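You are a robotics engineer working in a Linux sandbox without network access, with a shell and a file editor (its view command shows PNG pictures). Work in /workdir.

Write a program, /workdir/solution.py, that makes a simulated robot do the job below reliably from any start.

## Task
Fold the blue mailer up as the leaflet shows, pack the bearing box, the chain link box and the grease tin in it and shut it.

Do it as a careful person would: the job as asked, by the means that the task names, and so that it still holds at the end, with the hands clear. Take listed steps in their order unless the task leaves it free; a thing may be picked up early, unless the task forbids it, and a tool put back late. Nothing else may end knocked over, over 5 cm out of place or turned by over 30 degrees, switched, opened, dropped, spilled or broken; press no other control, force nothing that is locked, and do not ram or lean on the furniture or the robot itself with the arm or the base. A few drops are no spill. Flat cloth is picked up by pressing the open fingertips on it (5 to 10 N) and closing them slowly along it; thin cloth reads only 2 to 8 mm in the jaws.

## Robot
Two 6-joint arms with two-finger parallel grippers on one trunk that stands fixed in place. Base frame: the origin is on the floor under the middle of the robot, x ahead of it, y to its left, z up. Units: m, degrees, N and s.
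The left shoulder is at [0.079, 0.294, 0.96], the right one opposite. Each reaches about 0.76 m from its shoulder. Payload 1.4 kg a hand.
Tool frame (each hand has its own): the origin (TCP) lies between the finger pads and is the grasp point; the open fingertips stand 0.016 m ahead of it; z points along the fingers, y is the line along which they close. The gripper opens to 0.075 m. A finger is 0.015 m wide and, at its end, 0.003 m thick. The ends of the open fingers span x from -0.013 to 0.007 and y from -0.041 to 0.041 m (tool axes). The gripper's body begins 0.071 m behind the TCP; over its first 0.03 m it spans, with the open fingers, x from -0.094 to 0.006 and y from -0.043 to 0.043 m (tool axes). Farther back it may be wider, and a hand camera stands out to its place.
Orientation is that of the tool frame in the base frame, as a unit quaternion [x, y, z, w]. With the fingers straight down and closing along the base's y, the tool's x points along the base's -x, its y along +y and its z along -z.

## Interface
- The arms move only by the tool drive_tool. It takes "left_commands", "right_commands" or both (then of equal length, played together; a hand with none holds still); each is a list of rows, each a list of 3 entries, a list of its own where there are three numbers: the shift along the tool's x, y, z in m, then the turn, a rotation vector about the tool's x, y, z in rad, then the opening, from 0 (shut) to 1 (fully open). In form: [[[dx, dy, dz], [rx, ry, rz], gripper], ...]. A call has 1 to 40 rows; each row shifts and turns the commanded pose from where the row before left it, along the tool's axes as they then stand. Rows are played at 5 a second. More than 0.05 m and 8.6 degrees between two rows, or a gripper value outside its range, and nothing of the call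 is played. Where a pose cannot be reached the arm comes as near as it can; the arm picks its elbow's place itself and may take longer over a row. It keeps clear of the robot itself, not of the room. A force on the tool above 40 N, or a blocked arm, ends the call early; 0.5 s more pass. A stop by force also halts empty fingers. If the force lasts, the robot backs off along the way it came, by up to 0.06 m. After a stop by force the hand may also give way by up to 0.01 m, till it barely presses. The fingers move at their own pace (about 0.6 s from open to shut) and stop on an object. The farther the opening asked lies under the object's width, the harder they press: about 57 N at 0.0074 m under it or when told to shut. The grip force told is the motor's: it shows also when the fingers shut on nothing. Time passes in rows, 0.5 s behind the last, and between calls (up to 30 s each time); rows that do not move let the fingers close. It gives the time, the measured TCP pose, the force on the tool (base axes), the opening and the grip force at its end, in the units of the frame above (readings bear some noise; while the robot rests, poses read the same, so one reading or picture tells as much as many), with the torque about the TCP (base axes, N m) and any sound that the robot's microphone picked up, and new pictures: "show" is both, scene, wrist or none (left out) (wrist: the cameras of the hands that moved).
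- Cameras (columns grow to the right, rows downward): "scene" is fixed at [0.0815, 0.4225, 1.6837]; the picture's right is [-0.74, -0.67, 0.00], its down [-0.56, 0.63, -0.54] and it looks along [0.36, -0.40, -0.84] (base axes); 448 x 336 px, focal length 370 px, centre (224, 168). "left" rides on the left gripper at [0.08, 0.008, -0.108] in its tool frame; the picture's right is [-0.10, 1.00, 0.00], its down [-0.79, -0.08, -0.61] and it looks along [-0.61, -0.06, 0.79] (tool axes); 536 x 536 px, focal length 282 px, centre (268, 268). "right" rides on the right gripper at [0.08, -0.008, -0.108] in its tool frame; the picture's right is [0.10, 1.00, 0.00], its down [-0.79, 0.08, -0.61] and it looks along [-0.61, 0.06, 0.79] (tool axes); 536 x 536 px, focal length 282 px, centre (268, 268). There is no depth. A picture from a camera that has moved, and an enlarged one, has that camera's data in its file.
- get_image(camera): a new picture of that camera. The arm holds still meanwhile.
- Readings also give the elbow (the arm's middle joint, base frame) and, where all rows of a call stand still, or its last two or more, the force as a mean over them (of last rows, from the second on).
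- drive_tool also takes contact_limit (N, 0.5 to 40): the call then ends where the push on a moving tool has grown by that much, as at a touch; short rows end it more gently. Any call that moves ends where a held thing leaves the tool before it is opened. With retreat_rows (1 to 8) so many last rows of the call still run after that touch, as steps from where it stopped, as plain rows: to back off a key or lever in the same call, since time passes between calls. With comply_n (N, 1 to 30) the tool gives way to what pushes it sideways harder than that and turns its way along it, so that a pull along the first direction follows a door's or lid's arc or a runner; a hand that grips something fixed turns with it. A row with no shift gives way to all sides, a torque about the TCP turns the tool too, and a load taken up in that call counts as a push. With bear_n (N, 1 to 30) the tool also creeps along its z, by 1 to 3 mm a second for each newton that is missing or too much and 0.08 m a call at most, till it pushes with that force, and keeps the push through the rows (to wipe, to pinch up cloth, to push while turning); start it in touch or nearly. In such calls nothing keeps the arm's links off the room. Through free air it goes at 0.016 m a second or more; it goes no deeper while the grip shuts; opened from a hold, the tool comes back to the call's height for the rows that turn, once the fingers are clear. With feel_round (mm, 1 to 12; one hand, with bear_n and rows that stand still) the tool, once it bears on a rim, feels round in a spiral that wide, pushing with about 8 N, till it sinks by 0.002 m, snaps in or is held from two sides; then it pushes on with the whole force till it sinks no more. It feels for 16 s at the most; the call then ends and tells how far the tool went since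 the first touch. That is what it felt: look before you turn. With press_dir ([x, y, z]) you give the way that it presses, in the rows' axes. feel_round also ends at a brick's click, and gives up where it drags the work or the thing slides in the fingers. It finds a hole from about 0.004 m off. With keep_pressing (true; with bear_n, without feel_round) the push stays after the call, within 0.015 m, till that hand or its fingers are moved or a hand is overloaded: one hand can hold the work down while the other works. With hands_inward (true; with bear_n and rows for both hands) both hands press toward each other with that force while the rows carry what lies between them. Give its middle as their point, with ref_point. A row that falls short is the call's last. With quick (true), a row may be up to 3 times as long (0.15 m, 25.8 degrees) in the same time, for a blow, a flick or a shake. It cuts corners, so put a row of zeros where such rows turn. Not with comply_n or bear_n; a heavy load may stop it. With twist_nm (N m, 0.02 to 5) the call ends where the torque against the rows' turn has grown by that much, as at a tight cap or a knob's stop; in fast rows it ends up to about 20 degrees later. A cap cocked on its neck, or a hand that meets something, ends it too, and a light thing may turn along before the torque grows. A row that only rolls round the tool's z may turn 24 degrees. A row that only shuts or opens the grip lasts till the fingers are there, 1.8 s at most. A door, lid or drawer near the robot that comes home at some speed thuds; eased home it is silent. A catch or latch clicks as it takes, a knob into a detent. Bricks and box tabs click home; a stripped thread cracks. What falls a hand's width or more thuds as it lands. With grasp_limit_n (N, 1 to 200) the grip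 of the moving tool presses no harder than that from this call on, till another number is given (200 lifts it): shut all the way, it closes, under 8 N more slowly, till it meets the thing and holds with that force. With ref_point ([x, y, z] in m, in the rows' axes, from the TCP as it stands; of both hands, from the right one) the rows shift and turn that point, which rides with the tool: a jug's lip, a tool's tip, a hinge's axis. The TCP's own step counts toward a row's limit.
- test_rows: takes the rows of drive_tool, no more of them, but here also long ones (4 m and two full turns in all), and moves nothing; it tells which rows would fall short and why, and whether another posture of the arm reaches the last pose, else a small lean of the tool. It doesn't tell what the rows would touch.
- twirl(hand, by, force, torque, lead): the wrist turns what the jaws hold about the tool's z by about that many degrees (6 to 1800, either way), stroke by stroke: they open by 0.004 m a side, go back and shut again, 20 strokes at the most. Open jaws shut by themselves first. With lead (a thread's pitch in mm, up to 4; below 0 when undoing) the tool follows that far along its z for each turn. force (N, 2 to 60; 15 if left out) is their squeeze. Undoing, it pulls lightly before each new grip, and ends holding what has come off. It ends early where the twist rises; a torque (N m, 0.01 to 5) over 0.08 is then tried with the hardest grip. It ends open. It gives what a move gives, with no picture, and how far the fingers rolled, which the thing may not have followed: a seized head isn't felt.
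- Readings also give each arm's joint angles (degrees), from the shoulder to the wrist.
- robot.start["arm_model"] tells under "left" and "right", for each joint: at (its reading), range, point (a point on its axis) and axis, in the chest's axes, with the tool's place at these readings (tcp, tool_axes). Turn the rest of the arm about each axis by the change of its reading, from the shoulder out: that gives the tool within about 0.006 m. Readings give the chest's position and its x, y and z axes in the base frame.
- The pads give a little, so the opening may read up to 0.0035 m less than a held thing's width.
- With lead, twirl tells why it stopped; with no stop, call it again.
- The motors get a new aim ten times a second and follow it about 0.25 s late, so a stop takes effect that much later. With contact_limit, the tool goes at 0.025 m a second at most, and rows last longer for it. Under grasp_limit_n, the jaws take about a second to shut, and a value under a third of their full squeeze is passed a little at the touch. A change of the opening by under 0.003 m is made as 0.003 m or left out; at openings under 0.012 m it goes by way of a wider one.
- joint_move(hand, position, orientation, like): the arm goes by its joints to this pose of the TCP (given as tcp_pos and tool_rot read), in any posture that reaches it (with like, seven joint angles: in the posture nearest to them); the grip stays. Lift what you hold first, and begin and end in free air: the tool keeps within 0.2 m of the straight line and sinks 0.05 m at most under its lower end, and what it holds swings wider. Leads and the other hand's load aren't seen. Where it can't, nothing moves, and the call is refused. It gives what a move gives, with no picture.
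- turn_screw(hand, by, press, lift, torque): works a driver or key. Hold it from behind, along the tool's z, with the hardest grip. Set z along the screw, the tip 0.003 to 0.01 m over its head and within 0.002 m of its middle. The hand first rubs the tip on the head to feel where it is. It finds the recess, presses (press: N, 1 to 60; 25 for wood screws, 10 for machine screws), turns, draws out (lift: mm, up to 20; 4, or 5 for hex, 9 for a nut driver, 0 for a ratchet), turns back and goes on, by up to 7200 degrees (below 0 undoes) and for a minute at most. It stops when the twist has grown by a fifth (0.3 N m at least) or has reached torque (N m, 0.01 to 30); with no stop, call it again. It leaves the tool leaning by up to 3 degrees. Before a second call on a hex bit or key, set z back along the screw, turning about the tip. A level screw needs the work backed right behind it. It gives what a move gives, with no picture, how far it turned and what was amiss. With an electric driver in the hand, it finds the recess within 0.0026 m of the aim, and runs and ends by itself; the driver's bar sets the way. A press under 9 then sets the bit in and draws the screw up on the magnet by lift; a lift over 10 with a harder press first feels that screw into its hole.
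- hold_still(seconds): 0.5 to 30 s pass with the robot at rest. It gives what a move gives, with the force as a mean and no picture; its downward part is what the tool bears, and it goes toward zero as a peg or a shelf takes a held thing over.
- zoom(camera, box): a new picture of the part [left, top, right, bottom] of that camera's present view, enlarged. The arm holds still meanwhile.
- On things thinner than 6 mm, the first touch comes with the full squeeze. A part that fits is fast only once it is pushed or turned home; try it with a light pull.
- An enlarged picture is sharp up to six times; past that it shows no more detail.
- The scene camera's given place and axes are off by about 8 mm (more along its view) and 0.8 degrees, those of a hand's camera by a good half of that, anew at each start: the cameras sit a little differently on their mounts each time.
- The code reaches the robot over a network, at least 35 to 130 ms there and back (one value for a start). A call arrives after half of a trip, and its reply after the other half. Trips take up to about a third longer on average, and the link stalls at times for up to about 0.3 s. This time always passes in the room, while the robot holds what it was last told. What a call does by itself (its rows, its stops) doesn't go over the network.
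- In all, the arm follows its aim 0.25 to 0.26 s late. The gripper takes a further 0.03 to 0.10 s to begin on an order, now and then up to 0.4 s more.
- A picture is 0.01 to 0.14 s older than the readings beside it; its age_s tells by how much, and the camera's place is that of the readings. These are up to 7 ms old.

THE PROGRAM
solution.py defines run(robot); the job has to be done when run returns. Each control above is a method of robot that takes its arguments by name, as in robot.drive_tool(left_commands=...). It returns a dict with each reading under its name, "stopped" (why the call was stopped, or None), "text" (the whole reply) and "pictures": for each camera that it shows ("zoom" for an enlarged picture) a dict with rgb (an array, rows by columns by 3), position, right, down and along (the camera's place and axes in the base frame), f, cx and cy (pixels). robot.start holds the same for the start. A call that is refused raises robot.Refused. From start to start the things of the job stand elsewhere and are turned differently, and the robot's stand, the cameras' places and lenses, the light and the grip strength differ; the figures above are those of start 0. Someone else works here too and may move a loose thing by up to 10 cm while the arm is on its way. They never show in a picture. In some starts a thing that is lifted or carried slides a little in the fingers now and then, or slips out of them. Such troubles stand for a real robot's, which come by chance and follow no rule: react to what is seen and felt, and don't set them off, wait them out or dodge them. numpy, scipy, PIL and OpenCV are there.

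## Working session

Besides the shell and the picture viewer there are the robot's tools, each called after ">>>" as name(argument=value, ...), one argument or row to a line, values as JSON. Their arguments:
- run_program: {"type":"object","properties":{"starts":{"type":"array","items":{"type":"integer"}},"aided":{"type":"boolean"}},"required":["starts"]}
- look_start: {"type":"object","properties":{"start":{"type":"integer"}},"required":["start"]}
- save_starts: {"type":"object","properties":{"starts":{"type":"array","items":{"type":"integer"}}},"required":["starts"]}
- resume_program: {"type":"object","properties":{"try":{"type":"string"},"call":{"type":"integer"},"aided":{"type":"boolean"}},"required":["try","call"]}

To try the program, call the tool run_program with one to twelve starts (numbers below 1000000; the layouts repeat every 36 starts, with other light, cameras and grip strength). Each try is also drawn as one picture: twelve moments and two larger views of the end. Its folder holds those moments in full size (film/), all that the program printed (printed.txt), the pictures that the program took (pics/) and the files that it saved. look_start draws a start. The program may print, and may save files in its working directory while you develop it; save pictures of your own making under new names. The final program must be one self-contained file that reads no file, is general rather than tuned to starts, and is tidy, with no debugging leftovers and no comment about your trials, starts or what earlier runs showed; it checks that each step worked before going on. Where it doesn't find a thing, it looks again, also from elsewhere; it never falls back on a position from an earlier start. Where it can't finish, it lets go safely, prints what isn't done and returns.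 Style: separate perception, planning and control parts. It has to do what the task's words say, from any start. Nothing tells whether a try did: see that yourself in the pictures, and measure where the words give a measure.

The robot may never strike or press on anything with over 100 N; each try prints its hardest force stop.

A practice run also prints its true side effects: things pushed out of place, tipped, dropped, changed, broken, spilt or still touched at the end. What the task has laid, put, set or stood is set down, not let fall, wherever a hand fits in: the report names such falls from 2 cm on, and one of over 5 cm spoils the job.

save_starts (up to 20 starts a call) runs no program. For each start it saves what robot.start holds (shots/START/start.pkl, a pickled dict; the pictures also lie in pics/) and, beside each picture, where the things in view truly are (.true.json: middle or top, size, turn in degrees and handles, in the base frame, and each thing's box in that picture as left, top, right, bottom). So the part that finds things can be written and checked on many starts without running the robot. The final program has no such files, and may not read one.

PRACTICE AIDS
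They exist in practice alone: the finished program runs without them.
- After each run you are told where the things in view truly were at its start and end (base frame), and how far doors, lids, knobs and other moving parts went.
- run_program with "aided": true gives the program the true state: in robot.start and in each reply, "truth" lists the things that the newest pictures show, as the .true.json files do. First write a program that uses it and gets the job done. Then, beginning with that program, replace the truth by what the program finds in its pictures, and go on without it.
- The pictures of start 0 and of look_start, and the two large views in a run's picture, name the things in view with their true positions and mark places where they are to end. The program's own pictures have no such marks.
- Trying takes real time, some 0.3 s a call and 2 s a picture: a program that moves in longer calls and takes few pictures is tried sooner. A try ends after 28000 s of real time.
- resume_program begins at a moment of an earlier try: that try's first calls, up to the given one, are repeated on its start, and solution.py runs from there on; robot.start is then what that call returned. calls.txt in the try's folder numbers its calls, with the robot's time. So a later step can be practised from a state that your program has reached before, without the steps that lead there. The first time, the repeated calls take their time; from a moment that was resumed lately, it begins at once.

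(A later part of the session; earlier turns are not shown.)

```bash
cd /workdir; cat dev/f_ctl.py dev/x_dev.py
```

```text
# =============================================================================
# Control
# =============================================================================

ROW_TIME = 0.2


class Arm:
    """One arm's state, and the rows that make its soft joints follow a path.

    hold: the stroke by which it holds the mailer; astray: the robot's command may differ from the one kept here."""

    def __init__(self, start, hand):
        self.hand, self.model = hand, ArmModel(start, hand)
        self.chain = self.model.chain
        self.q = joint_reading(start, hand)
        self.aim, self.command = self.q.copy(), self.q.copy()
        self.way, self.force = np.zeros(6), np.zeros(3)
        self.gap = min(FULL_GAP, start[hand + "_finger_gap"])
        self.trim = np.zeros((2, 6))
        self.hold, self.astray = None, False

    def pose(self):
        return self.model.tool(self.q, self.way)

    def goal(self):
        return self.model.tool(self.aim, self.way)

    def camera(self):
        return self.model.camera(self.q + self.model.give(self.q, self.force), self.way)

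    def spheres(self):
        """The room that the arm takes, both where it is and where it is told to be."""
        return np.vstack([arm_spheres(self.model, q, self.gap) for q in (self.aim, self.command)])

    def lag(self):
        """How far each joint trails its command, for the way it last went."""
        load = np.abs(self.chain.weight_torque(self.aim))
        friction = np.radians([0.33, 0.4, 0.7, 0.5, 0.6, 0.6] + load * [0, 0.09, 0.02, 0.7, 0.7, 0])
        forward = (1 + self.way) / 2
        return self.way * friction + forward * self.trim[1] + (1 - forward) * self.trim[0]

    def learn_lag(self):
        """Takes most of what the resting arm is short of its aim into the lag."""
        self.trim += (0.5 + 0.25 * np.array([-self.way, self.way])) * np.clip(self.aim - self.q, -0.012, 0.012)

    def row_counts(self, steps, speed):
        counts, pose = [], self.goal()
        for step in steps:
            distance, angle = pose.gap(step.pose)
            pace, pose = (step.speed or speed) * ROW_TIME, step.pose
            counts.append(int(max(1, np.ceil(max(distance / pace, angle / min(7.0, pace * 400)) - 0.02))))
        return counts

    def track(self, steps, speed, counts=None):
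        """Joint aims, gaps and forces, one for each row, along straight lines through the steps."""
        out, q, pose, gap, force = [], self.aim, self.goal(), self.gap, self.force
        for step, count in zip(steps, self.row_counts(steps, speed) if counts is None else counts):
            new_gap = gap if step.gap is None else step.gap
            for k in np.arange(1, count + 1) / count:
                q, miss = self.model.solve(pose.toward(step.pose, k), q, self.way, margin=np.radians(1.5))
                if miss > 0.002:
                    raise JobFailed(f"the {self.hand} arm cannot reach {np.round(step.pose.p, 3)}")
                out.append((q, gap + k * (new_gap - gap), force + k * (step.force - force)))
            pose, gap, force = step.pose, new_gap, step.force
        return out

    def joint_track(self, postures, gap=None):
        out, q = [], self.aim
        for posture in postures:
            travel = self.chain.forward(q)[0].gap(self.chain.forward(posture)[0])[0]
            count = int(max(1, np.ceil(max(np.degrees(np.abs(posture - q)).max() / 7, travel / 0.035))))
            out += [(q + (posture - q) * k / count, self.gap if gap is None else gap, np.zeros(3))
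                    for k in range(1, count + 1)]
            q = posture
        return out

    def advance(self, aim, gap, force):
        """The command that brings the joints to this aim against their friction."""
        change = aim - self.aim
        self.way = np.where(np.abs(change) > np.radians(0.04), np.sign(change),
                            np.clip(self.way + change / np.radians(0.04), -1, 1))
        self.aim, self.gap, self.force = aim, gap, force
        self.trim *= np.exp(-np.abs(change).max())
        return self.clamp(aim + self.lag() + self.chain.lead(aim, force))

    def clamp(self, q):
        return np.clip(q, self.chain.limits[:, 0] + 0.004, self.chain.limits[:, 1] - 0.004)

    def rows_needed(self, start, command):
        distance, angle = self.chain.forward(start)[0].gap(self.chain.forward(command)[0])
        return int(max(1, np.ceil(max(distance / 0.046, angle / 8.2))))

    def rows(self, start, command, gap, count):
        first, last = self.chain.forward(start)[0], self.chain.forward(command)[0]
        poses = [first.toward(last, k / count) for k in range(count + 1)]
        changes = [before.inverse() @ pose for before, pose in zip(poses, poses[1:])]
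        return [[change.p.tolist(), log_rot(change.R).tolist(), float(np.clip(gap / FULL_GAP, 0, 1))]
                for change in changes]

    def start_afresh(self, command):
        self.aim, self.command = self.q.copy(), command.copy()
        self.way, self.force, self.hold = np.zeros(6), np.zeros(3), None


class Body:
    """Both arms and the cameras, behind the robot's calls."""

    def __init__(self, robot):
        self.robot, self.reply = robot, robot.start
        self.arms = {hand: Arm(robot.start, hand) for hand in HANDS}
        self.clicks = 0

    def _call(self, control, **arguments):
        try:
            self.reply = getattr(self.robot, control)(**arguments)
        except self.robot.Refused as refusal:
            raise JobFailed(str(refusal)) from refusal
        self.clicks += str(self.reply.get("heard")).count("click")
        for hand, arm in self.arms.items():
            if hand + "_joint angles" in self.reply:
                arm.q = joint_reading(self.reply, hand)
        return self.reply

    def _play(self, frames, **options):
        """Plays frames, each a joint command and a gap for every moving hand, in as few calls as may be."""
        while frames:
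            rows, ends = {hand: [] for hand in frames[0]}, []
            for frame in frames:
                count = max(self.arms[hand].rows_needed(self.arms[hand].command, frame[hand][0]) for hand in frame)
                if ends and ends[-1] + count > 40:
                    break
                for hand, (command, gap) in frame.items():
                    rows[hand] += self.arms[hand].rows(self.arms[hand].command, command, gap, count)
                    self.arms[hand].command = command
                ends.append(len(rows[hand]))
            reply = self._call("drive_tool", **{hand + "_commands": r for hand, r in rows.items()}, **options)
            if "left the tool" in (reply["stopped"] or ""):
                for hand in rows:
                    self.arms[hand].command, self.arms[hand].astray = self.arms[hand].q.copy(), True
                row = int(re.search(r"row (\d+)", reply["stopped"])[1])
                frames = frames[min(len(frames) - 1, np.searchsorted(ends, row)):]
            elif reply["stopped"] or "out of reach" in reply["text"]:
                raise JobFailed(reply["stopped"] or re.search(r".*out of reach.*", reply["text"])[0])
            else:
                frames = frames[len(ends):]

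    def follow(self, tracks, rest=1, **options):
        """Plays the arms' tracks together; the shorter one holds still at its end."""
        count = max(len(track) for track in tracks.values()) + rest
        commands = {hand: [(self.arms[hand].advance(*point), point[1]) for point in track] for hand, track in tracks.items()}
        self._play([{hand: c[min(k, len(c) - 1)] for hand, c in commands.items()} for k in range(count)], **options)

    def move(self, hand, steps, speed=0.04, **options):
        """One hand goes through its steps; if the other holds the work down, it leans against the push."""
        tracks, holder = {hand: self.arms[hand].track(steps, speed)}, self.arms[other(hand)]
        if holder.hold and (any(force[:2].any() for _, _, force in tracks[hand]) or holder.force[:2].any()):
            tracks[holder.hand] = [(holder.aim, holder.gap, bracing(force, holder.force[2]))
                                   for _, _, force in tracks[hand]]
        self.follow(tracks, **options)

    def move_both(self, steps, speed=0.04, **options):
        """Both hands go through their steps, keeping pace with each other."""
        counts = np.max([self.arms[hand].row_counts(steps[hand], speed) for hand in HANDS], 0)
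        self.follow({hand: self.arms[hand].track(steps[hand], speed, counts) for hand in HANDS}, **options)

    def settle(self, hand, within=0.003):
        """Nudges the joints that have stuck well short of their aim or slid past it."""
        arm = self.arms[hand]
        for _ in range(2):
            arm.learn_lag()
            if arm.pose().gap(arm.goal())[0] < within:
                break
            error = arm.aim - arm.q
            arm.way = np.where(error * arm.way > 0, np.sign(error), 0.6 * np.sign(error) * (np.abs(error) > 0.003))
            self.follow({hand: [(arm.aim, arm.gap, arm.force)]}, rest=2)

    def resync(self, hand):
        """Gives a free arm an absolute command, so that later rows start from a known pose."""
        arm, pose = self.arms[hand], pose_reading(self.reply, hand).shifted(0.004 * EZ)
        self._call("joint_move", hand=hand, position=pose.p.tolist(), orientation=self.reply[hand + "_tool_rot"],
                   like=self.reply[hand + "_joint angles"])
        arm.start_afresh(arm.chain.inverse(pose, arm.q)[0])
        arm.astray = False

    def withdraw(self, hand, back, up, release):
        """From wherever a stroke was cut short, opens by so much, and draws the fingers back and up."""
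        arm = self.arms[hand]
        if release:
            arm.gap = min(FULL_GAP, self.gap(hand) + release * (self.gap(hand) > 0.001))
        rising = pose_reading(self.reply, hand).R.T @ EZ
        shifts = [np.zeros(3)] * 5 + [-back / 8 * EZ] * 8 + [up / 6 * rising] * 6 + [np.zeros(3)] * 2
        arm.hold, arm.astray = None, True
        self._call("drive_tool", **{hand + "_commands": [[s.tolist(), [0, 0, 0], arm.gap / FULL_GAP] for s in shifts]})

    def gap(self, hand):
        return self.reply[hand + "_finger_gap"]

    def look(self, camera):
        picture = self.robot.get_image(camera=camera)["pictures"][camera]
        blockers = np.vstack([arm_spheres(arm.model, arm.q, arm.gap) for arm in self.arms.values()])
        if camera not in HANDS:
            return View(picture, blockers=blockers)
        return View(picture, self.arms[camera].camera(), blockers, 8 if self.arms[camera].force.any() else 1)




# ---- development only ----
import pickle, time, os, sys, types, traceback
np.set_printoptions(precision=4, suppress=True, linewidth=200)
def log(*a):
    open('log.txt','a').write(' '.join(str(x) for x in a)+'\n')
class Counted:
    def __init__(s,robot,n=0): s._r=robot; s.n=n; s.start=robot.start; s.Refused=robot.Refused; s.T={}; s.t=0; s._up(robot.start); s.A=true_angles(s); s.M=None; s.S={}
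    def _up(s,r):
        s.t=r.get('time_s',s.t)
        if r.get('truth'): s.T=s.T|{t['name'].replace('blue mailer ',''):t for t in r['truth']}
    def __getattr__(s,k):
        if k.startswith('_'): raise AttributeError(k)
        f=getattr(s._r,k)
        def g(**kw):
            try: r=f(**kw)
            except s.Refused as e: log('   REFUSED',k,str(e)[:200]); raise
            finally: s.n+=1
            s._up(r)
            A=true_angles(s); ch=[f"{short(n)}={v:.0f}" for n,v in sorted(A.items()) if abs(v-s.A.get(n,v))>2.5 and not n.startswith('top')]
            s.A|={n:v for n,v in A.items() if abs(v-s.A.get(n,999))>2.5}
            m=s.T.get('blue mailer')
            if m and (s.M is None or np.abs((np.r_[m['centre'],m['yaw']/400,m['tilt']/400]-s.M)).max()>.0035):
                s.M=np.r_[m['centre'],m['yaw']/400,m['tilt']/400]; ch.append(f"M={m['centre']} {m['yaw']+90:.0f} t{m['tilt']:.0f}")
            for n,t in s.T.items():
                if 'centre' in t and 'now' not in t and n!='blue mailer' and np.abs(np.subtract(t['centre'],s.S.setdefault(n,t['centre']))).max()>.008:
                    s.S[n]=t['centre']; ch.append(f"{n}={t['centre']}")
            if ch: log(f'      #{s.n}',*ch)
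            if r.get('heard'): log('   SOUND',s.n,r.get('heard'))
            if r.get('stopped'): log('   STOP',s.n,r['stopped'][:160])
            return r
        return g
TN={'front wall':'front','back wall':'back','lid':'lid','tuck flap':'tuck'}
for _s in ('left','right'):
    for _a,_b in (('front ear','ear_front'),('back ear','ear_back'),('outer wall','outer'),('wall top','top'),('inner wall','inner'),('lid wing','wing')): TN[_s+' '+_a]=_b+'_'+_s
def short(n): return n.replace('_left','L').replace('_right','R').replace('ear_front','ef').replace('ear_back','eb')
def true_angles(robot): return {TN.get(k,k):t['now'] for k,t in robot.T.items() if 'now' in t}
def show_args(d):
    f=lambda a:('z%s'%np.round(a[:,2],1) if a.ndim==2 else str(np.round(a,3))) if isinstance(a,np.ndarray) else str(round(a,3) if isinstance(a,float) else '' if isinstance(a,(list,Pose)) else getattr(a,'name',a))
    return d.func.__name__[:-7]+' '+' '.join(map(f,d.args)).replace('  ',' ').replace('. ',' ')
def err(body,h):
    a=body.arms[h]; return f"err {np.round((a.pose().p-a.goal().p)*1e3).astype(int)} F {np.round(body.reply[h+'_force']).astype(int)}"
def _reg():
    m=types.ModuleType('<run_path>'); m.__dict__.update(globals()); sys.modules['<run_path>']=m
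def dump(name,views,M,T,guess=None,spread=None):
    pickle.dump(([(dict(rgb=v.rgb,f=v.f,cx=v.centre[0],cy=v.centre[1]),v.pose.p,v.pose.R,v.blockers,v.slack) for v in views],M.pose.p,M.pose.R,M.angles,T,guess and (guess.pose.p,guess.pose.R,guess.angles),spread),open(name+'.pkl','wb'))
def save(name,job):
    _reg(); body=job.body; keep=body.robot,body.reply,job.left_to_do; n=body.robot.n
    body.robot=body.reply=None; job.left_to_do=len(job.left_to_do)
    try: pickle.dump((job,n),open(name+'.pkl','wb'))
    finally: body.robot,body.reply,job.left_to_do=keep
def load(path,robot):
    _reg(); job,n=pickle.load(open('/workdir/runs/'+path+'.pkl','rb')); job.body.robot=Counted(robot,n); job.body.reply=robot.start
    job.left_to_do=job.steps()[-job.left_to_do:]
    if job.mailer: job.mailer=job.mailer.bent({})
    job.spares={[s for s in SPARES if s.name==k.name][0]:v for k,v in job.spares.items()}
    job.tray={[s for s in SPARES if s.name==k.name][0]:v for k,v in job.tray.items()}
    JOB[:]=[job]
    return job
JOB=[]
def around(owner,name):
    def deco(f):
        plain=owner[name] if isinstance(owner,dict) else getattr(owner,name)
        def g(*a,**k): return f(plain,*a,**k)
        g.__name__=g.__qualname__=name
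        if isinstance(owner,dict): owner[name]=g
        else: setattr(owner,name,g)
    return deco
@around(Worker,'__init__')
def _(plain,job,robot): plain(job,Counted(robot)); JOB[:]=[job]
@around(globals(),'choose_stroke')
def _(plain,model,mailer,designs,*a):
    t=time.process_time(); s=plain(model,mailer,designs,*a); h='L' if model.chain.points[0][1]>0 else 'R'
    if not QUIET or not s: log('plan',h,(show_args(s.design)+' m%.0f'%s.merit) if s else 'NONE '+(designs[0].func.__name__ if len(designs) else ''),'%.0fs'%(time.process_time()-t) if time.process_time()-t>4 else '')
    return s
@around(globals(),'track_mailer')
def _(plain,views,guess,spread,*a):
    seen=plain(views,guess,spread,*a); r=JOB[0].body.robot; M=seen.mailer; T=true_angles(r); un=seen.unsure(spread)
    off=[n for n in spread if abs(T.get(n,M.angles[n])-M.angles[n])>2.5]
    log(f"  see#{r.n}",np.round(M.pose.p[:2],3),'%.0f'%heading(M.pose.R[:,0]),'s%.2f/%d'%(seen.share(),len(seen.shown)),*[f"{short(n)}={M.angles[n]:.0f}"+(f"({T[n]:.0f})" if n in off else '') for n in spread if spread[n]>3 or n in off],[short(n) for n in un] or '')
    if un or off or not T: dump(f'see{r.n:03d}',views,M,r.T,guess,spread)
    return seen
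@around(globals(),'search_mailer')
def _(plain,views,guess):
    m=plain(views,guess); log('  SEARCH',np.round(m.pose.p[:2],3),'%.0f'%heading(m.pose.R[:,0])); return m
@around(globals(),'find_spare')
def _(plain,view,s):
    f=plain(view,s); job=JOB[0]; r=job.body.robot; t=r.T.get(s.name)
    log(f'  spare#{r.n}',s.name[:2]+(' -' if f is None else f" {np.round(f.p[:2],3)}"+(f" d{np.round((f.p[:2]-t['centre'][:2])*1e3)} {wrap(heading(f.R[:,0])-t['yaw'],180)*s.faces:.0f}" if t else '')))
    dump(f'spa{r.n:03d}',[view],job.mailer,r.T); return f
@around(Calibration,'is_sound')
def _(plain,c):
    log('  misfits',np.round(c.misfits,1).tolist(),'tips',list(c.tips),np.round(c.blank.p[:2],3),'%.0f'%heading(c.blank.R[:,0])); return plain(c)
@around(Job,'attempt')
def _(plain,job,step):
    k=len(job.steps())-len(job.left_to_do); save('s%02d'%k,job)
    log('STAGE s%02d'%k,job.left_to_do[0][0],'#%d'%job.body.robot.n,'t%.0f'%job.body.robot.t)
    if k>=STOP_AT[0]: raise SystemExit
    return plain(job,step)
STOP_AT=[99]
@around(JobFailed,'__init__')
def _(plain,e,*a):
    plain(e,*a); log('FAIL',str(a[0])[:200],[f.name for f in traceback.extract_stack()[-9:-2] if f.name not in ('g','_')])
for _n in ('drag','slide'):
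    @around(Worker,_n)
    def _(plain,job,strokes,goal,_n=_n): log(_n,np.round(goal.p[:2],3),'%.0f'%heading(goal.R[:,0]),*[show_args(s.design)+' m%.0f'%s.merit for s in strokes.values()]); return plain(job,strokes,goal)
@around(Worker,'plan_move')
def _(plain,*a):
    QUIET.append(1)
    try: return plain(*a)
    finally: QUIET.pop()
QUIET=[]
@around(Worker,'free_hands')
def _(plain,job): log('free_hands #%d'%job.body.robot.n); return plain(job)
def guarded(f):
    def run(robot):
        try: f(robot); log('END #%d'%JOB[0].body.robot.n,'t%.0f'%JOB[0].body.robot.t)
        except SystemExit: pass
        except Exception as e: log("EXC",repr(e)[:600],[(f.name,f.lineno) for f in traceback.extract_tb(e.__traceback__) if f.name not in ('g','_')][2:])
    return run
run=guarded(run)
def resume(path,stop=99,before=None):
    STOP_AT[0]=stop
    def go(robot):
        job=load(path,robot)
        if before: before(job)
        job.work()
        for hand in HANDS: job.park(hand)
    return guarded(go)
def chunked(n):
    plain=Body.move
    def move(self,hand,steps,**k):
        if not any(s.bends for s in steps): return plain(self,hand,steps,**k)
        for i in range(0,len(steps),n):
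            plain(self,hand,steps[i:i+n],**k); b=steps[i:i+n][-1].bends or {}
            log('     >',*[f"{short(a)}={v:.0f}" for a,v in b.items()],err(self,hand),'| T',*[f"{short(a)}={true_angles(self.robot).get(a,-99):.1f}" for a in b])
    Body.move=move
```

```bash
cd /workdir; cat dev/g_job.py
```

```text
# =============================================================================
# The job
# =============================================================================

class Worker:
    """What is known of the bench, and the ways to move about, look and hold the mailer."""

    def __init__(self, robot):
        self.body = Body(robot)
        self.arms = self.body.arms
        self.mailer, self.locked = None, {}
        self.rivals = []                # other shapes that the mailer may have till it is seen well
        self.busy = "left", {}          # the hand that worked last, and the creases that it worked on
        self.spares, self.tray = {}, {}
        self.chance = np.random.default_rng(0)

    # ---- moving about ----

    def room(self, without=None):
        return Room(list(self.tray.values()), {spare: pose for spare, pose in self.spares.items() if spare is not without})

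    def space(self, hand):
        shapes = [self.mailer, *self.rivals] if self.mailer else [Mailer(SIDE_PLACE)]
        return Space(np.vstack([shape.cloud() for shape in shapes]), self.arms[other(hand)].spheres(), self.room())

    def go(self, hand, posture, gap=None, rest=4, **more):
        """Takes an arm through free space to a posture."""
        arm = self.arms[hand]
        if arm.astray:
            self.body.resync(hand)
        route = find_route(arm.model, arm.aim, posture, max(arm.gap, gap or 0.0), self.space(hand), **more)
        self.body.follow({hand: arm.joint_track(route, gap)}, rest=rest)
        if rest > 2:
            arm.learn_lag()

    def let_go(self, hand):
        """Takes the pressure off a hand that holds the mailer, and lifts it."""
        arm = self.arms[hand]
        if arm.hold:
            pose = arm.goal()
            opening, arm.hold = [Step(pose, gap=0.032)] * 5 * arm.hold.clasps, None
            self.body.move(hand, [Step(pose, force=arm.force / 2), Step(pose), *opening, Step(pose.shifted(0.045 * EZ))], rest=4)

    def park(self, hand):
        self.let_go(hand)
        if not np.allclose(self.arms[hand].aim, PARKED):
            self.go(hand, PARKED, rest=1)

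    def free_hands(self):
        """Gets both hands clear after a step has been cut short."""
        for hand in (self.busy[0], other(self.busy[0])):
            arm = self.arms[hand]
            if self.space(hand).clearance(arm_spheres(arm.model, arm.q, arm.gap)) < 0.025:
                self.body.withdraw(hand, 0.06, 0.04, release=0.02)
        for hand in HANDS:
            self.body.resync(hand)
        for hand in (self.busy[0], other(self.busy[0])):
            self.park(hand)

    # ---- looking ----

    def unlocked(self, spread):
        spread = {name: 2.5 for name, angle in self.mailer.angles.items() if abs(angle) > 5} | spread
        return {name: width for name, width in spread.items() if name not in self.locked}

    def sight(self, views, spread):
        """The best fit near the expected shape; failing that, with wider creases or at another place."""
        seen = track_mailer(views, self.mailer, spread)
        wide = {name: 40 for name in seen.unsure(spread) if spread.get(name, 0) > 6}
        if wide:
            seen = max(seen, track_mailer(views, self.mailer, spread | wide), key=lambda s: s.merit)
        if seen.share() < 0.45:
            guess = search_mailer([*views, self.body.look("scene")], self.mailer)
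            seen = max(seen, track_mailer(views, guess, spread), key=lambda s: s.merit)
        return seen

    def observe(self, watch=(), mover=None):
        """Fits the mailer to new pictures; while it is in doubt, the mover looks from elsewhere.

        watch: the creases that may have changed, and by about how many degrees."""
        spread, views = self.unlocked(dict(watch)), [self.body.look(hand) for hand in HANDS]
        seen = self.sight(views, spread)
        doubts = seen.unsure(spread)
        doubts += [name for name, width in spread.items() if name not in doubts
                   and abs(seen.mailer.angles[name] - self.mailer.angles[name]) > 5 + width]
        for _ in range(2):
            if not doubts or mover is None:
                break
            self.rivals.append(seen.mailer)
            posture = viewing_posture(self.arms[mover].model, views[HANDS.index(mover)], mover, seen.mailer,
                                      [name for name in doubts if name != "floor"], self.space(mover), self.chance)
            if posture is not None:
                self.go(mover, posture)
                views.append(self.body.look(mover))
                seen = self.sight(views, spread)
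                doubts = seen.unsure(spread)
        if seen.is_lost():
            raise JobFailed("the mailer is not to be seen")
        self.mailer, self.rivals = seen.mailer, []

    def glance(self, hands, watch=()):
        """Brings the mailer up to date if these cameras show it well."""
        spread = self.unlocked(dict.fromkeys(watch, 3))
        seen = track_mailer([self.body.look(hand) for hand in hands], self.mailer, spread)
        if seen.is_lost():
            raise JobFailed("the mailer has moved")
        if "floor" not in seen.unsure(spread):
            self.mailer = seen.mailer

    # ---- strokes ----

    def plan(self, hand, *groups, others=NO_SPHERES):
        stroke = choose_from_groups(self.arms[hand].model, self.mailer, groups, spaces(self.mailer, others))
        if stroke is None:
            raise JobFailed(f"the {hand} hand has no room to work")
        return stroke

    def plan_pair(self, mailer, hand, groups, holds):
        """A stroke of this hand and a hold of the other one that keeps out of its way, or None."""
        work, helper = choose_from_groups(self.arms[hand].model, mailer, groups, spaces(mailer)), self.arms[other(hand)]
        if work is None:
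            return None
        space_at = spaces_beside(mailer, work)
        if helper.hold and mailer is self.mailer:
            kept = Stroke(helper.hold.handled, brace=[Step(helper.goal(), helper.gap, bracing(work.push(), -14))])
            kept.rate(helper.model, space_at)
            if kept.merit > 5:
                return work, kept
        hold = choose_from_groups(helper.model, mailer, holds(work.push()), space_at)
        return hold and (work, hold)

    def set_up(self, place, hand, groups, holds):
        """Plans a stroke, has the other hand hold the mailer for it, and returns it.

        If the mailer does not stand well for that, it is first slid to the place, or to a better one near by."""
        for moves in range(4):
            options = [self.mailer] * is_near(self.mailer.pose, place, 0.035, 12)
            options += [self.mailer.placed(pose) for pose in places_around(place)
                        if not is_near(self.mailer.pose, pose, 0.006, 2)]
            best = -np.inf, None, None
            for mailer in options:
                stays = mailer is self.mailer
                if (stays or self.plan_move(mailer, mailer.pose)) and (pair := self.plan_pair(mailer, hand, groups, holds)):
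                    merit = min(stroke.merit for stroke in pair) + (3 + moves) * stays
                    best = max(best, (merit, mailer, pair), key=lambda option: option[0])
                    if merit > 6:
                        break
            _, mailer, pair = best
            if mailer is self.mailer:
                self.hold(other(hand), pair[1])
                return pair[0]
            if mailer is None:
                break
            self.place(mailer.pose)
        raise JobFailed(f"the {hand} hand has no room to work")

    def prepare(self, hand, stroke, watch=()):
        """Goes to the stroke's beginning, looks again, and fits the stroke to the mailer as it then stands."""
        self.let_go(hand)
        self.go(hand, stroke.postures[0], stroke.steps()[0].gap)
        self.glance([hand], watch)
        return drawn_up(stroke.design, self.mailer)

    def play(self, hand, stroke, *parts):
        """Does these parts of a stroke, or all of them."""
        for name in parts or stroke.parts:
            steps = stroke.parts[name]
            self.body.move(hand, steps, rest={"leave": 4, "approach": 2}.get(name, 1), grasp_limit_n=stroke.grips.get(name, 25))
            if name == "approach":
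                self.body.settle(hand)
            self.mailer = self.mailer.bent(next((step.bends for step in steps[::-1] if step.bends), {}))

    def begin(self, hand, stroke, watch):
        stroke = self.prepare(hand, stroke, watch)
        self.busy, self.rivals = (hand, watch), [self.mailer]
        return stroke

    def perform(self, hand, stroke, watch):
        self.play(hand, self.begin(hand, stroke, watch))
        self.observe(watch, mover=hand)

    def take_hold(self, hand, stroke):
        self.play(hand, self.prepare(hand, stroke), "approach", "press")
        self.arms[hand].hold = stroke

    def hold(self, hand, stroke):
        if "press" not in stroke.parts:
            return self.body.move(hand, [Step(self.arms[hand].goal(), force=-14 * EZ)])
        self.let_go(hand)
        if sphere_distances(stroke.swept(), self.arms[other(hand)].spheres()).min() < 0.03:
            self.park(other(hand))
        self.take_hold(hand, stroke)

    # ---- moving the mailer ----

    def plan_move(self, mailer, goal):
        """The strokes that slide the mailer to the goal, or None: the right hand's on a wall
        once one is finished, and till then both hands' on flat card."""
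        if mailer.is_rolled(-1):
            groups = {"right": side_clasps(-1, force=2, goal=goal) + front_clasps(-1, force=2, goal=goal)}
        else:
            groups = {hand: [press_designs(hand, drag_spots(hand, mailer), force=8, goal=goal)] for hand in HANDS[::-1]}
        strokes, taken = {}, NO_SPHERES
        for hand in groups:
            strokes[hand] = choose_from_groups(self.arms[hand].model, mailer, groups[hand], spaces(mailer, taken))
            if strokes[hand] is None:
                return None
            taken = strokes[hand].spheres[0]
        return strokes

    def drag(self, strokes, goal):
        """Both hands press on the mailer and slide it to the goal."""
        for hand in HANDS:
            self.let_go(hand)
        for hand, stroke in strokes.items():
            self.go(hand, stroke.postures[0], 0.0)
        planned = self.mailer.pose
        self.observe()
        if not is_near(self.mailer.pose, planned, 0.015, 5):
            return
        for part in ("approach", "press"):
            self.body.move_both({hand: stroke.design(self.mailer).parts[part] for hand, stroke in strokes.items()})
        for _ in range(4):
            if is_near(self.mailer.pose, goal, 0.004, 1.5):
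                break
            self.body.move_both({hand: drag_steps(self.arms[hand].goal(), stroke.design.args[1], 8, self.mailer.pose, goal)
                                 for hand, stroke in strokes.items()}, rest=3)
            self.mailer = self.mailer.placed(goal)
            self.observe()
        for hand, stroke in strokes.items():
            self.arms[hand].hold = stroke
            self.let_go(hand)

    def slide(self, strokes, goal):
        """The right hand takes a wall and slides the mailer to the goal."""
        arm = self.arms["right"]
        self.park("left")
        if not (arm.hold and arm.hold.clasps and arm.hold.handled == strokes["right"].handled):
            self.take_hold("right", strokes["right"])
        self.body.move("right", slide_steps(arm.goal(), self.mailer.pose, goal), rest=4)
        self.mailer = self.mailer.placed(goal)
        self.observe()

    def place(self, goal):
        """Slides the mailer to the goal, in several pulls where one will not do."""
        for _ in range(7):
            most = min(1.0, 35 / max(self.mailer.pose.gap(goal)[1], 1))
            for share in (1, 0.6, 0.3):
                stop = self.mailer.pose.toward(goal, most * share)
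                if strokes := self.plan_move(self.mailer, stop):
                    break
            else:
                raise JobFailed("the hands cannot reach the mailer to slide it")
            (self.slide if self.mailer.is_rolled(-1) else self.drag)(strokes, stop)
            if is_near(self.mailer.pose, goal, 0.01, 3):
                return
        raise JobFailed("the mailer would not slide into place")


class Job(Worker):
    """The steps of the leaflet, and the packing."""

    TRIES = 4

    def __init__(self, robot):
        super().__init__(robot)
        self.left_to_do = self.steps()

    def steps(self):
        return [
            ("find the blank", self.calibrate),
            *((f"raise the {wall} wall", partial(self.raise_wall, wall)) for wall in WALL_PLACES),
            *((f"fold in the {HANDS[side < 0]} {wall} ear", partial(self.fold_ear, wall, side)) for wall, side in EAR_PLACES),
            *((f"raise the {HANDS[side < 0]} side wall", partial(self.raise_side, side)) for side in (-1, 1)),
            *((f"roll in the {HANDS[side < 0]} side wall", partial(self.close_side, side)) for side in (-1, 1)),
            ("pack the spares", self.pack_all),
            *((f"bend the lid's {HANDS[side < 0]} wing", partial(self.bend_wing, side)) for side in (-1, 1)),
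            ("bend the tuck flap", self.bend_tuck),
            ("shut the lid", self.shut_lid)]

    def work(self):
        while self.left_to_do:
            self.attempt(self.left_to_do[0][1])
            self.left_to_do.pop(0)

    def attempt(self, step):
        """Does a step; whenever it fails, frees the hands, looks again and starts it over."""
        for tries in range(self.TRIES):
            try:
                if tries:
                    self.recover()
                return step()
            except JobFailed:
                if tries == self.TRIES - 1:
                    raise

    def recover(self):
        self.free_hands()
        if self.mailer:
            hand, watch = self.busy
            self.observe(dict.fromkeys(watch, 15), mover=hand)

    def calibrate(self):
        """Finds the flat blank, and measures both arms against it."""
        self.mailer = None
        blank = locate_flat_blank([self.body.look(camera) for camera in ("scene", *HANDS)], BENCH + CARD)
        if blank is None:
            raise JobFailed("the blank is not to be seen")
        calibration = Calibration({hand: arm.model for hand, arm in self.arms.items()}, blank)
        for hand, count in (("right", 8), ("left", 8), ("right", 1)):
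            arm, views = self.arms[hand], []
            self.park(other(hand))
            for posture in survey_postures(arm.model, hand, calibration.blank, count, self.chance):
                self.go(hand, posture, FULL_GAP)
                views.append(self.body.look(hand))
                shows = calibration.add(hand, arm.q.copy(), arm.way.copy(), views[-1])
            if len(views) > 4:
                calibration.add_fingertips(hand, views)
        if not (calibration.is_sound() and shows):
            raise JobFailed("the pictures of the blank do not agree")
        self.mailer = Mailer(calibration.blank)

    # ---- the front and the back wall ----

    def raise_wall(self, wall):
        """The wall's left ear is lifted off the bench, and the wall is turned up by it."""
        ear, outward = sided("ear_" + wall, 1), 1 if wall == "back" else -1
        for _ in range(8):
            now, ear_now = self.mailer.angles[wall], self.mailer.angles[ear]
            if now > 70:
                return
            spots, watch = [(0, -190), (16, -190)], {wall: 8, ear: 15, sided("ear_" + wall, -1): 6}
            if now < 12 and ear_now < 25:
                groups, spots, watch = [ear_lifts(wall)], [(x, -185) for x in (16 * outward, 0, 16)], {ear: 15}
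            elif wall == "front" and now > 35 and ear_now < 22:
                groups = tip_over_plans(wall)
            else:
                groups = [designs for top, designs in carry_plans(wall) if rest_angle(top) > now - 5]
            self.perform("left", self.set_up(WALL_PLACES[wall], "left", groups, press_holds("right", spots)), watch)
        raise JobFailed(f"the {wall} wall would not stand up")

    def fold_ear(self, wall, side):
        ear, hand = sided("ear_" + wall, side), HANDS[side < 0]
        for _ in range(4):
            if self.mailer.angles[ear] > 58:
                return
            down = -np.sign(self.mailer.crease(ear)[1][2])
            groups = [partial(steered_designs, partial(push_stroke, ear, down * lower, 0.044, 140, 0.03))
                      for lower in (0.012, 0.0, -0.005)]
            holds = press_holds(other(hand), [(x, -190 * side) for x in (0, 16, 32)])
            self.perform(hand, self.set_up(EAR_PLACES[wall, side], hand, groups, holds), {wall: 4, ear: 15})
        raise JobFailed(f"the {ear} would not fold in")

    # ---- the side walls ----

    def set_up_side(self, side, designs):
        """The other hand holds the mailer by its own side wall once that is finished, and till then by the floor."""
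        if self.mailer.is_rolled(-side):
            holds = partial(side_clasps, -side, force=14)
        else:
            holds = press_holds(HANDS[side > 0], [(x, -y * side) for y in (25, 40, 55) for x in (0, -8)])
        return self.set_up(SIDE_PLACE, HANDS[side < 0], [designs], holds)

    def raise_side(self, side):
        outer, inner = curled(side, 0, 0)
        for _ in range(6):
            if self.mailer.angles[outer] > 25:
                return
            designs = side_designs(raise_side_stroke, side) if self.mailer.angles[inner] > 10 else side_lifts(side)
            self.perform(HANDS[side < 0], self.set_up_side(side, designs), {outer: 10, inner: 10, sided("ear_back", side): 8})
        raise JobFailed(f"the {outer} wall would not rise")

    def brace(self, hand):
        """This hand draws the front and the back wall upright by the ears on its side."""
        arm, side = self.arms[hand], side_of(hand)
        watch = {name: 5 for name in ("front", "back", sided("ear_front", side), sided("ear_back", side))}
        self.let_go(hand)
        self.observe(watch)
        stroke = self.prepare(hand, self.plan(hand, brace_designs(side), others=self.arms[other(hand)].spheres()), watch)
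        self.play(hand, stroke)
        for _ in range(3):
            self.observe(watch)
            lean = [UPRIGHT - self.mailer.angles[wall] for wall in ("front", "back")]
            if max(lean) < 3:
                return stroke
            pose = arm.goal().shifted(0.0005 * (lean[0] - lean[1]) * self.mailer.pose.R[:, 0])
            self.body.move(hand, [Step(pose, gap=arm.gap - 0.001 * max(sum(lean), 3.5), force=arm.force)] * 4, rest=3)
        raise JobFailed("the walls would not stand upright")

    def roll_side(self, side):
        hand, helper = HANDS[side < 0], HANDS[side > 0]
        stroke = self.set_up_side(side, side_designs(roll_stroke, side))
        stroke = self.begin(hand, stroke, [*curled(side, 0, 0), "front", "back"])
        self.play(hand, stroke, "approach", "sweep")
        self.mailer = self.mailer.bent({sided(ear, side): 95 for ear in ("ear_front", "ear_back")})
        brace = None if self.locked else self.brace(helper)
        self.play(hand, stroke, "work")
        if (self.arms[hand].pose().p - self.arms[hand].goal().p)[2] > 0.012:
            raise JobFailed("the inner wall would not go down")
        self.play(hand, stroke, "pinch", "ease", "iron", "relax", "leave")
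        if brace:
            self.arms[helper].hold = brace
            self.let_go(helper)

    def close_side(self, side):
        """Rolls the inner wall down till both its tabs have clicked into the floor."""
        hand, (outer, inner) = HANDS[side < 0], curled(side, 0, 0)
        for _ in range(4):
            if self.body.clicks >= 2:
                return self.lock_side(side)
            if self.mailer.angles[outer] < 78:
                self.roll_side(side)
            else:
                self.play(hand, self.prepare(hand, self.plan(hand, seat_designs(side))))
            if self.body.clicks < 2:
                self.observe({outer: 15, inner: 15, "front": 4, "back": 4}, mover=hand)
        raise JobFailed(f"the tabs of the {inner} wall would not click home")

    def lock_side(self, side):
        self.locked |= curled(side, 90, 180) | {sided(ear, side): 90 for ear in ("ear_front", "ear_back")}
        self.mailer = self.mailer.bent(self.locked)
        self.observe({sided(ear, -side): 6 for ear in ("ear_front", "ear_back")})
        self.body.clicks = 0
```

```bash
cd /workdir; sed -n 1,85p dev/c_arm.py; cat dev/mk.sh dev/st.sh tmp/ed.py tmp/h.py
```

```text
# =============================================================================
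# Arm model: nominal kinematics, and the errors that are measured anew each time
# =============================================================================

MOVING_JOINTS = [0, 1, 3, 4, 5, 6]


def joint_reading(reply, hand):
    return np.radians(np.array(reply[hand + "_joint angles"])[MOVING_JOINTS])


def pose_reading(reply, hand):
    return Pose(reply[hand + "_tcp_pos"], Rotation.from_quat(reply[hand + "_tool_rot"]).as_matrix())


def picture_pose(picture):
    axes = np.column_stack([picture["right"], picture["down"], picture["along"]])
    return Pose(picture["position"], Rotation.from_matrix(axes).as_matrix())


class Chain:
    """The arm as its motors see it."""

    LINK_MASS = np.array([1.2, 1.0, 0.45, 0.4, 0.6])
    STIFFNESS = np.array([80.0, 80.0, 80.0, 10.0, 10.0, 10.0])

    def __init__(self, start, hand):
        model, chest = start["arm_model"][hand], np.array(start["chest position"])
        self.home = np.radians(np.array(model["at"])[MOVING_JOINTS])
        self.limits = np.radians(np.array(model["range"])[MOVING_JOINTS])
        self.limits[2, 0] = np.radians(26)
        self.points = np.array(model["point"])[MOVING_JOINTS] + chest
        self.axes = np.array([unit(a) for a in np.array(model["axis"])[MOVING_JOINTS]])
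        self.tool = Pose(np.array(model["tcp"]) + chest,
                         Rotation.from_matrix(np.array(model["tool_axes"]).T).as_matrix())
        self._k = np.array([skew(a) for a in self.axes])
        self._kk = self._k @ self._k

    def forward(self, q):
        """The tool's pose, and each joint's point and axis."""
        d = (q - self.home)[:, None, None]
        turns = np.eye(3) + np.sin(d) * self._k + (1 - np.cos(d)) * self._kk
        R, t = np.eye(3), np.zeros(3)
        points, axes = np.empty((6, 3)), np.empty((6, 3))
        for i in range(6):
            points[i], axes[i] = R @ self.points[i] + t, R @ self.axes[i]
            R = R @ turns[i]
            t = points[i] - R @ self.points[i]
        return Pose(R @ self.tool.p + t, R @ self.tool.R), points, axes

    def jacobian(self, q, at=None):
        pose, points, axes = self.forward(q)
        return pose, np.vstack([np.cross(axes, (pose.p if at is None else at) - points).T, axes.T])

    def weight_torque(self, q):
        """Roughly what the arm's own weight puts on each joint, in N m."""
        pose, points, axes = self.forward(q)
        centres = np.vstack([(points[1:4] + points[2:5]) / 2, points[5], pose @ [-0.04, 0, -0.1]])
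        mass = np.cumsum(self.LINK_MASS[::-1])[::-1]
        moment = np.cumsum((centres * self.LINK_MASS[:, None])[::-1], 0)[::-1]
        arm = moment - mass[:, None] * points[1:]
        return np.r_[0, 9.81 * (arm[:, 0] * axes[1:, 1] - arm[:, 1] * axes[1:, 0])]

    def lead(self, q, force):
        """How far the command must lie beyond q for the tool to exert this force, as far as is safe."""
        if not force.any():
            return np.zeros(6)
        lead = self.jacobian(q)[1][:3].T @ force / self.STIFFNESS
        return lead / max(1.0, np.abs(lead).max() / np.radians(9))

    def inverse(self, goal, seed, margin=0.0, steps=40):
        """Joint angles for a pose, and what is left of the error in m."""
        low, high = self.limits[:, 0] + margin, self.limits[:, 1] - margin
        q = np.clip(seed, low, high)
        for _ in range(steps):
            pose, jac = self.jacobian(q)
            error = np.r_[goal.p - pose.p, 0.2 * log_rot(goal.R @ pose.R.T)]
            if error @ error < 1e-10:
                break
            jac[3:] *= 0.2
            step = jac.T @ np.linalg.solve(jac @ jac.T + 5e-5 * np.eye(6), error)
            before, q = q, np.clip(q + step * min(1.0, 0.5 / np.abs(step).max()), low, high)
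            if np.abs(q - before).max() < 2e-5:
                break
        return q, np.linalg.norm(error)
cd /workdir; cat dev/[a-w]_*.py dev/x_dev.py "$@" > solution.py; python3 -m py_compile solution.py
# usage: st.sh run start fromstage [lines] [width]
cd /workdir; echo "== $2"; sed -n "/STAGE $3/,\$p" runs/$1_start$2/log.txt | sed "s/np.float64//g; s/; the commanded pose is now the measured one//; s/(the readings are from after the stop)//; s/, '_play'//; s/, 'follow'//; s/'//g" | grep -v '^   STOP\|^  *SOUND.*thud$' | head -${4:-60} | cut -c1-${5:-140}
def sub(p,a,b,n=1):
    p='/workdir/dev/'+p+'.py'; s=open(p).read(); assert s.count(a)>=1,(p,a); open(p,'w').write(s.replace(a,b) if n==0 else s.replace(a,b,n))
def between(p,a,b,new):
    p='/workdir/dev/'+p+'.py'; s=open(p).read(); i=s.index(a); j=s.index(b,i) if b else len(s); open(p,'w').write(s[:i]+new+s[j:])
import sys,pickle,types,json,glob,time
sys.path.insert(0,'/workdir/tmp')
import lib
from lib import *
np.set_printoptions(precision=4, suppress=True, linewidth=200)
sys.modules['<run_path>']=lib
lib._reg=lambda:None
lib.log=print
lib.dump=lambda *a,**k:None
class Fake:
    Refused=KeyError
    def __init__(s,start): s.start=start
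def getjob(p): return lib.load(p,Fake({}))
def start_of(k):
    st=pickle.load(open(f'/workdir/shots/{k}/start.pkl','rb'))
    T={}
    for f in glob.glob(f'/workdir/shots/{k}/pics/*.true.json'): T|={t['name']:t for t in json.load(open(f))['things']}
    return st,T
def loadsee(f):
    V,p,R,A,T,*more=pickle.load(open(f,'rb'))
    views=[View(v[0],Pose(v[1],v[2]),*v[3:]) for v in V]
    g,spread=more or (None,None)
    return views,Mailer(Pose(p,R),A),{TN.get(k,k):t['now'] for k,t in T.items() if 'now' in t},g and Mailer(Pose(g[0],g[1]),g[2]),spread
def draw(views,mailers,out,scale=1):
    ims=[]
    for v in views:
        im=cv2.resize(v.rgb[...,::-1].astype('u1'),None,fx=scale,fy=scale,interpolation=cv2.INTER_CUBIC)
        for M,c in zip(mailers,((0,255,0),(0,255,255))):
            e=EdgeSet(v,v.pose,M); ok=e.support()
            for p,o in zip(e.pixels,ok): cv2.circle(im,(int((p[0]+.5)*scale),int((p[1]+.5)*scale)),1,c if o else (0,0,255),-1)
        ims.append(np.pad(im,((0,int(536*scale)-im.shape[0]),(0,0),(0,0))))
    cv2.imwrite(out,np.hstack(ims))
```

```bash
cd /workdir; cat tmp/dry.py; cat tmp/all.py; for s in 1 2 3 5 6 7 9 13 18 20 21 25; do echo -n "$s: "; grep -h "STAGE s\(07\|08\|09\)" runs/080_start$s/log.txt | awk '{print $2,$(NF-1),$NF}' | tr '\n' ';'; echo; done
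```

```text
from h import *
def _call(body,control,**k):
    body.robot.n+=1
    if control=='drive_tool': body.robot.t+=.2*len(k.get('left_commands') or k['right_commands'])+.6
    for a in body.arms.values():
        a.q=a.aim.copy()
        c=lib.body_clearance(a.chain,a.command,a.gap)
        if c<-.002: lib.log('BODY',a.hand,round(c,3))
    return dict(stopped=None,text='')
def make_dry():
    Body._call=_call; Body.settle=lambda *a,**k:None; Arm.learn_lag=lambda *a:None; Arm.pose=Arm.goal
    def observe(job,*a,**k):
        job.rivals=[]; A=job.mailer.angles; r=job.chance.uniform
        b={n:r(77,82) for n in ('front','back') if A[n]>85 and not job.arms['left'].force[1] and not job.locked and A['outer_right']<80}
        b|={n:r(38,44) for n in ('outer_left','outer_right') if A[n]==46}|{n:r(16,20) for n in ('inner_left','inner_right') if 21<A[n]<30}
        job.mailer=job.mailer.bent(b)
    Worker.observe=observe; Worker.glance=lambda *a,**k:None; Body.look=lambda b,h:h; lib.save=lambda *a:None
    for n in ('drag','slide'):
        @around(Worker,n)
        def _(plain,job,strokes,goal): plain(job,strokes,goal); r=job.chance.uniform(-1,1,3); job.mailer=job.mailer.placed(Pose(job.mailer.pose.p+[.004*r[0],.004*r[1],0],turn(EZ,1.5*r[2])@job.mailer.pose.R))
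    Job.holds=lambda job,s:True; Job.TRIES=1
    lib.find_spare=lambda v,s:lib.JOB[0].true[s]
    @around(Job,'roll_side')
    def _(plain,job,side): plain(job,side); job.body.clicks=2
    @around(Job,'lay_in')
    def _(plain,job,stroke):
        r=plain(job,stroke); s=stroke.design.args[0]; job.true[s]=job.mailer.pose@Pose(s.slot,turn(EZ,stroke.design.args[-1])); return r
REAL=np.r_[np.radians([.15,.2,.4,2.2,1.4,1.8,.15,.15,.1]),.005,.003,.003,np.zeros(18)]
def fresh(k,seed=0,jitter=0,scale=.8):
    st,T=start_of(k); job=Job(Fake(st)); rng=np.random.default_rng(1000*k+seed)
    for a in job.arms.values(): a.model.errors=ArmModel.PRIOR+REAL*np.clip(rng.normal(size=30),-2,2); a.aim=a.q=a.command=PARKED.copy()
    m=T['blue mailer']; d=rng.uniform(-1,1,2)*jitter
    job.mailer=Mailer(bench_place(m['centre'][0]+d[0],m['centre'][1]+d[1],m['yaw']+90))
    job.true={s:Pose([*T[s.name]['centre'][:2],SPARE_LEVEL],turn(EZ,T[s.name]['yaw'])) for s in SPARES if s.name in T}
    job.left_to_do.pop(0); return job
def why(job,hand,design,others=np.zeros((0,4)),thr=14,room=ROOM):
    model=job.arms[hand].model; s=design(job.mailer); q=None; gap=0; bends={}; out=[]
    for part,steps in s.parts.items():
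      for k,st in enumerate(steps):
        if not st.fits: out.append(f'{part}{k}:unfit')
        q2=find_posture(model,st.pose,q)
        if q2 is None:
            qq,miss=model.solve(st.pose,q if q is not None else np.r_[0,.6,1.5,1,1.5,0]); out.append(f'{part}{k}:IK{np.degrees(qq).round().astype(int).tolist()}'); q=qq; continue
        q=q2; gap=gap if st.gap is None else st.gap; bends=st.bends or bends
        S=arm_spheres(model,q,gap); B=job.mailer.bent(bends); n=len(HAND_SPHERES)
        best=min(((cKDTree(B.panels[nm]@p.cloud).query(S[FINGER_END:,:3])[0]-.0015-S[FINGER_END:,3]).min(),nm,int((cKDTree(B.panels[nm]@p.cloud).query(S[FINGER_END:,:3])[0]-S[FINGER_END:,3]).argmin())+FINGER_END) for nm,p in PANELS.items() if nm not in s.handled)
        nm=lambda i:str((HAND_SPHERES[i,:3]*1e3).round().astype(int).tolist()).replace(' ','') if i<n else f'link{i-n}'
        rc=room.clearance(S); rc[:FINGER_END]=3*rc[:FINGER_END]+.012
        lim=np.degrees(np.minimum(q-model.chain.limits[:,0],model.chain.limits[:,1]-q)); lim[2]=(np.degrees(q[2])-22)/1.5
        oc=sphere_distances(S,others)-Space.ARM_MARGIN
        c=[(best[0]*1e3+6,best[1]+nm(best[2])),(rc.min()*1e3+6,'room'+nm(rc.argmin())),(lim.min(),f'j{lim.argmin()}'),(body_clearance(model.chain,q+model.chain.lead(q,st.force),gap)*1e3,'body'),(oc.min()*1e3+6,'arm'+nm(oc.argmin()))]
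        out+=[f'{part}{k}:{w}={v:.0f}' for v,w in c if v<thr]
    seen=set(); out=[o for o in out if not (o.split(':')[1] in seen or seen.add(o.split(':')[1]))]
    print(show_args(design),'|',' '.join(out))
def upto(k,stage,seed=0,quiet=True):
    import os
    f=f'/workdir/tmp/st/{k}_{seed}_{stage}.pkl'
    if os.path.exists(f):
        job=pickle.load(open(f,'rb')); job.body.robot=Counted(Fake({})); job.left_to_do=job.steps()[stage:]; lib.JOB[:]=[job]
        for d in ('spares','tray','true'): setattr(job,d,{[s for s in SPARES if s.name==x.name][0]:v for x,v in getattr(job,d).items()})
        return job
    job=fresh(k,seed); lib.log=(lambda *a:None) if quiet else print; lib.STOP_AT[0]=stage
    try: job.work()
    except SystemExit: pass
    lib.log=print; lib.STOP_AT[0]=99
    r,l=job.body.robot,job.left_to_do; job.body.robot=job.left_to_do=None; os.makedirs('/workdir/tmp/st',exist_ok=True); pickle.dump(job,open(f,'wb')); job.body.robot,job.left_to_do=r,l
    return job
from dry import *
make_dry()
for k in map(int,sys.argv[1:]):
    job=fresh(k); t=time.time(); print('==',k,job.mailer.pose.p[:2],round(heading(job.mailer.pose.R[:,0])))
    try: job.work(); [job.park(h) for h in HANDS]
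    except JobFailed as e: pass
    print('robot t',round(job.body.robot.t),'cpu',round(time.time()-t))
1: s07 #276 t641;s08 #319 t734;s09 #511 t1323;
2: s07 #266 t672;s08 #302 t755;
3: s07 #246 t589;s08 #298 t707;
5: s07 #258 t619;
6: s07 #258 t602;s08 #297 t686;s09 #321 t748;
7: s07 #254 t609;s08 #294 t702;
9: s07 #250 t599;s08 #306 t747;s09 #331 t817;
13: s07 #267 t660;
18: s07 #279 t652;s08 #323 t750;
20: s07 #281 t653;s08 #329 t771;
21: s07 #321 t787;s08 #357 t872;
25: s07 #347 t772;s08 #414 t935;s09 #438 t1000;
```

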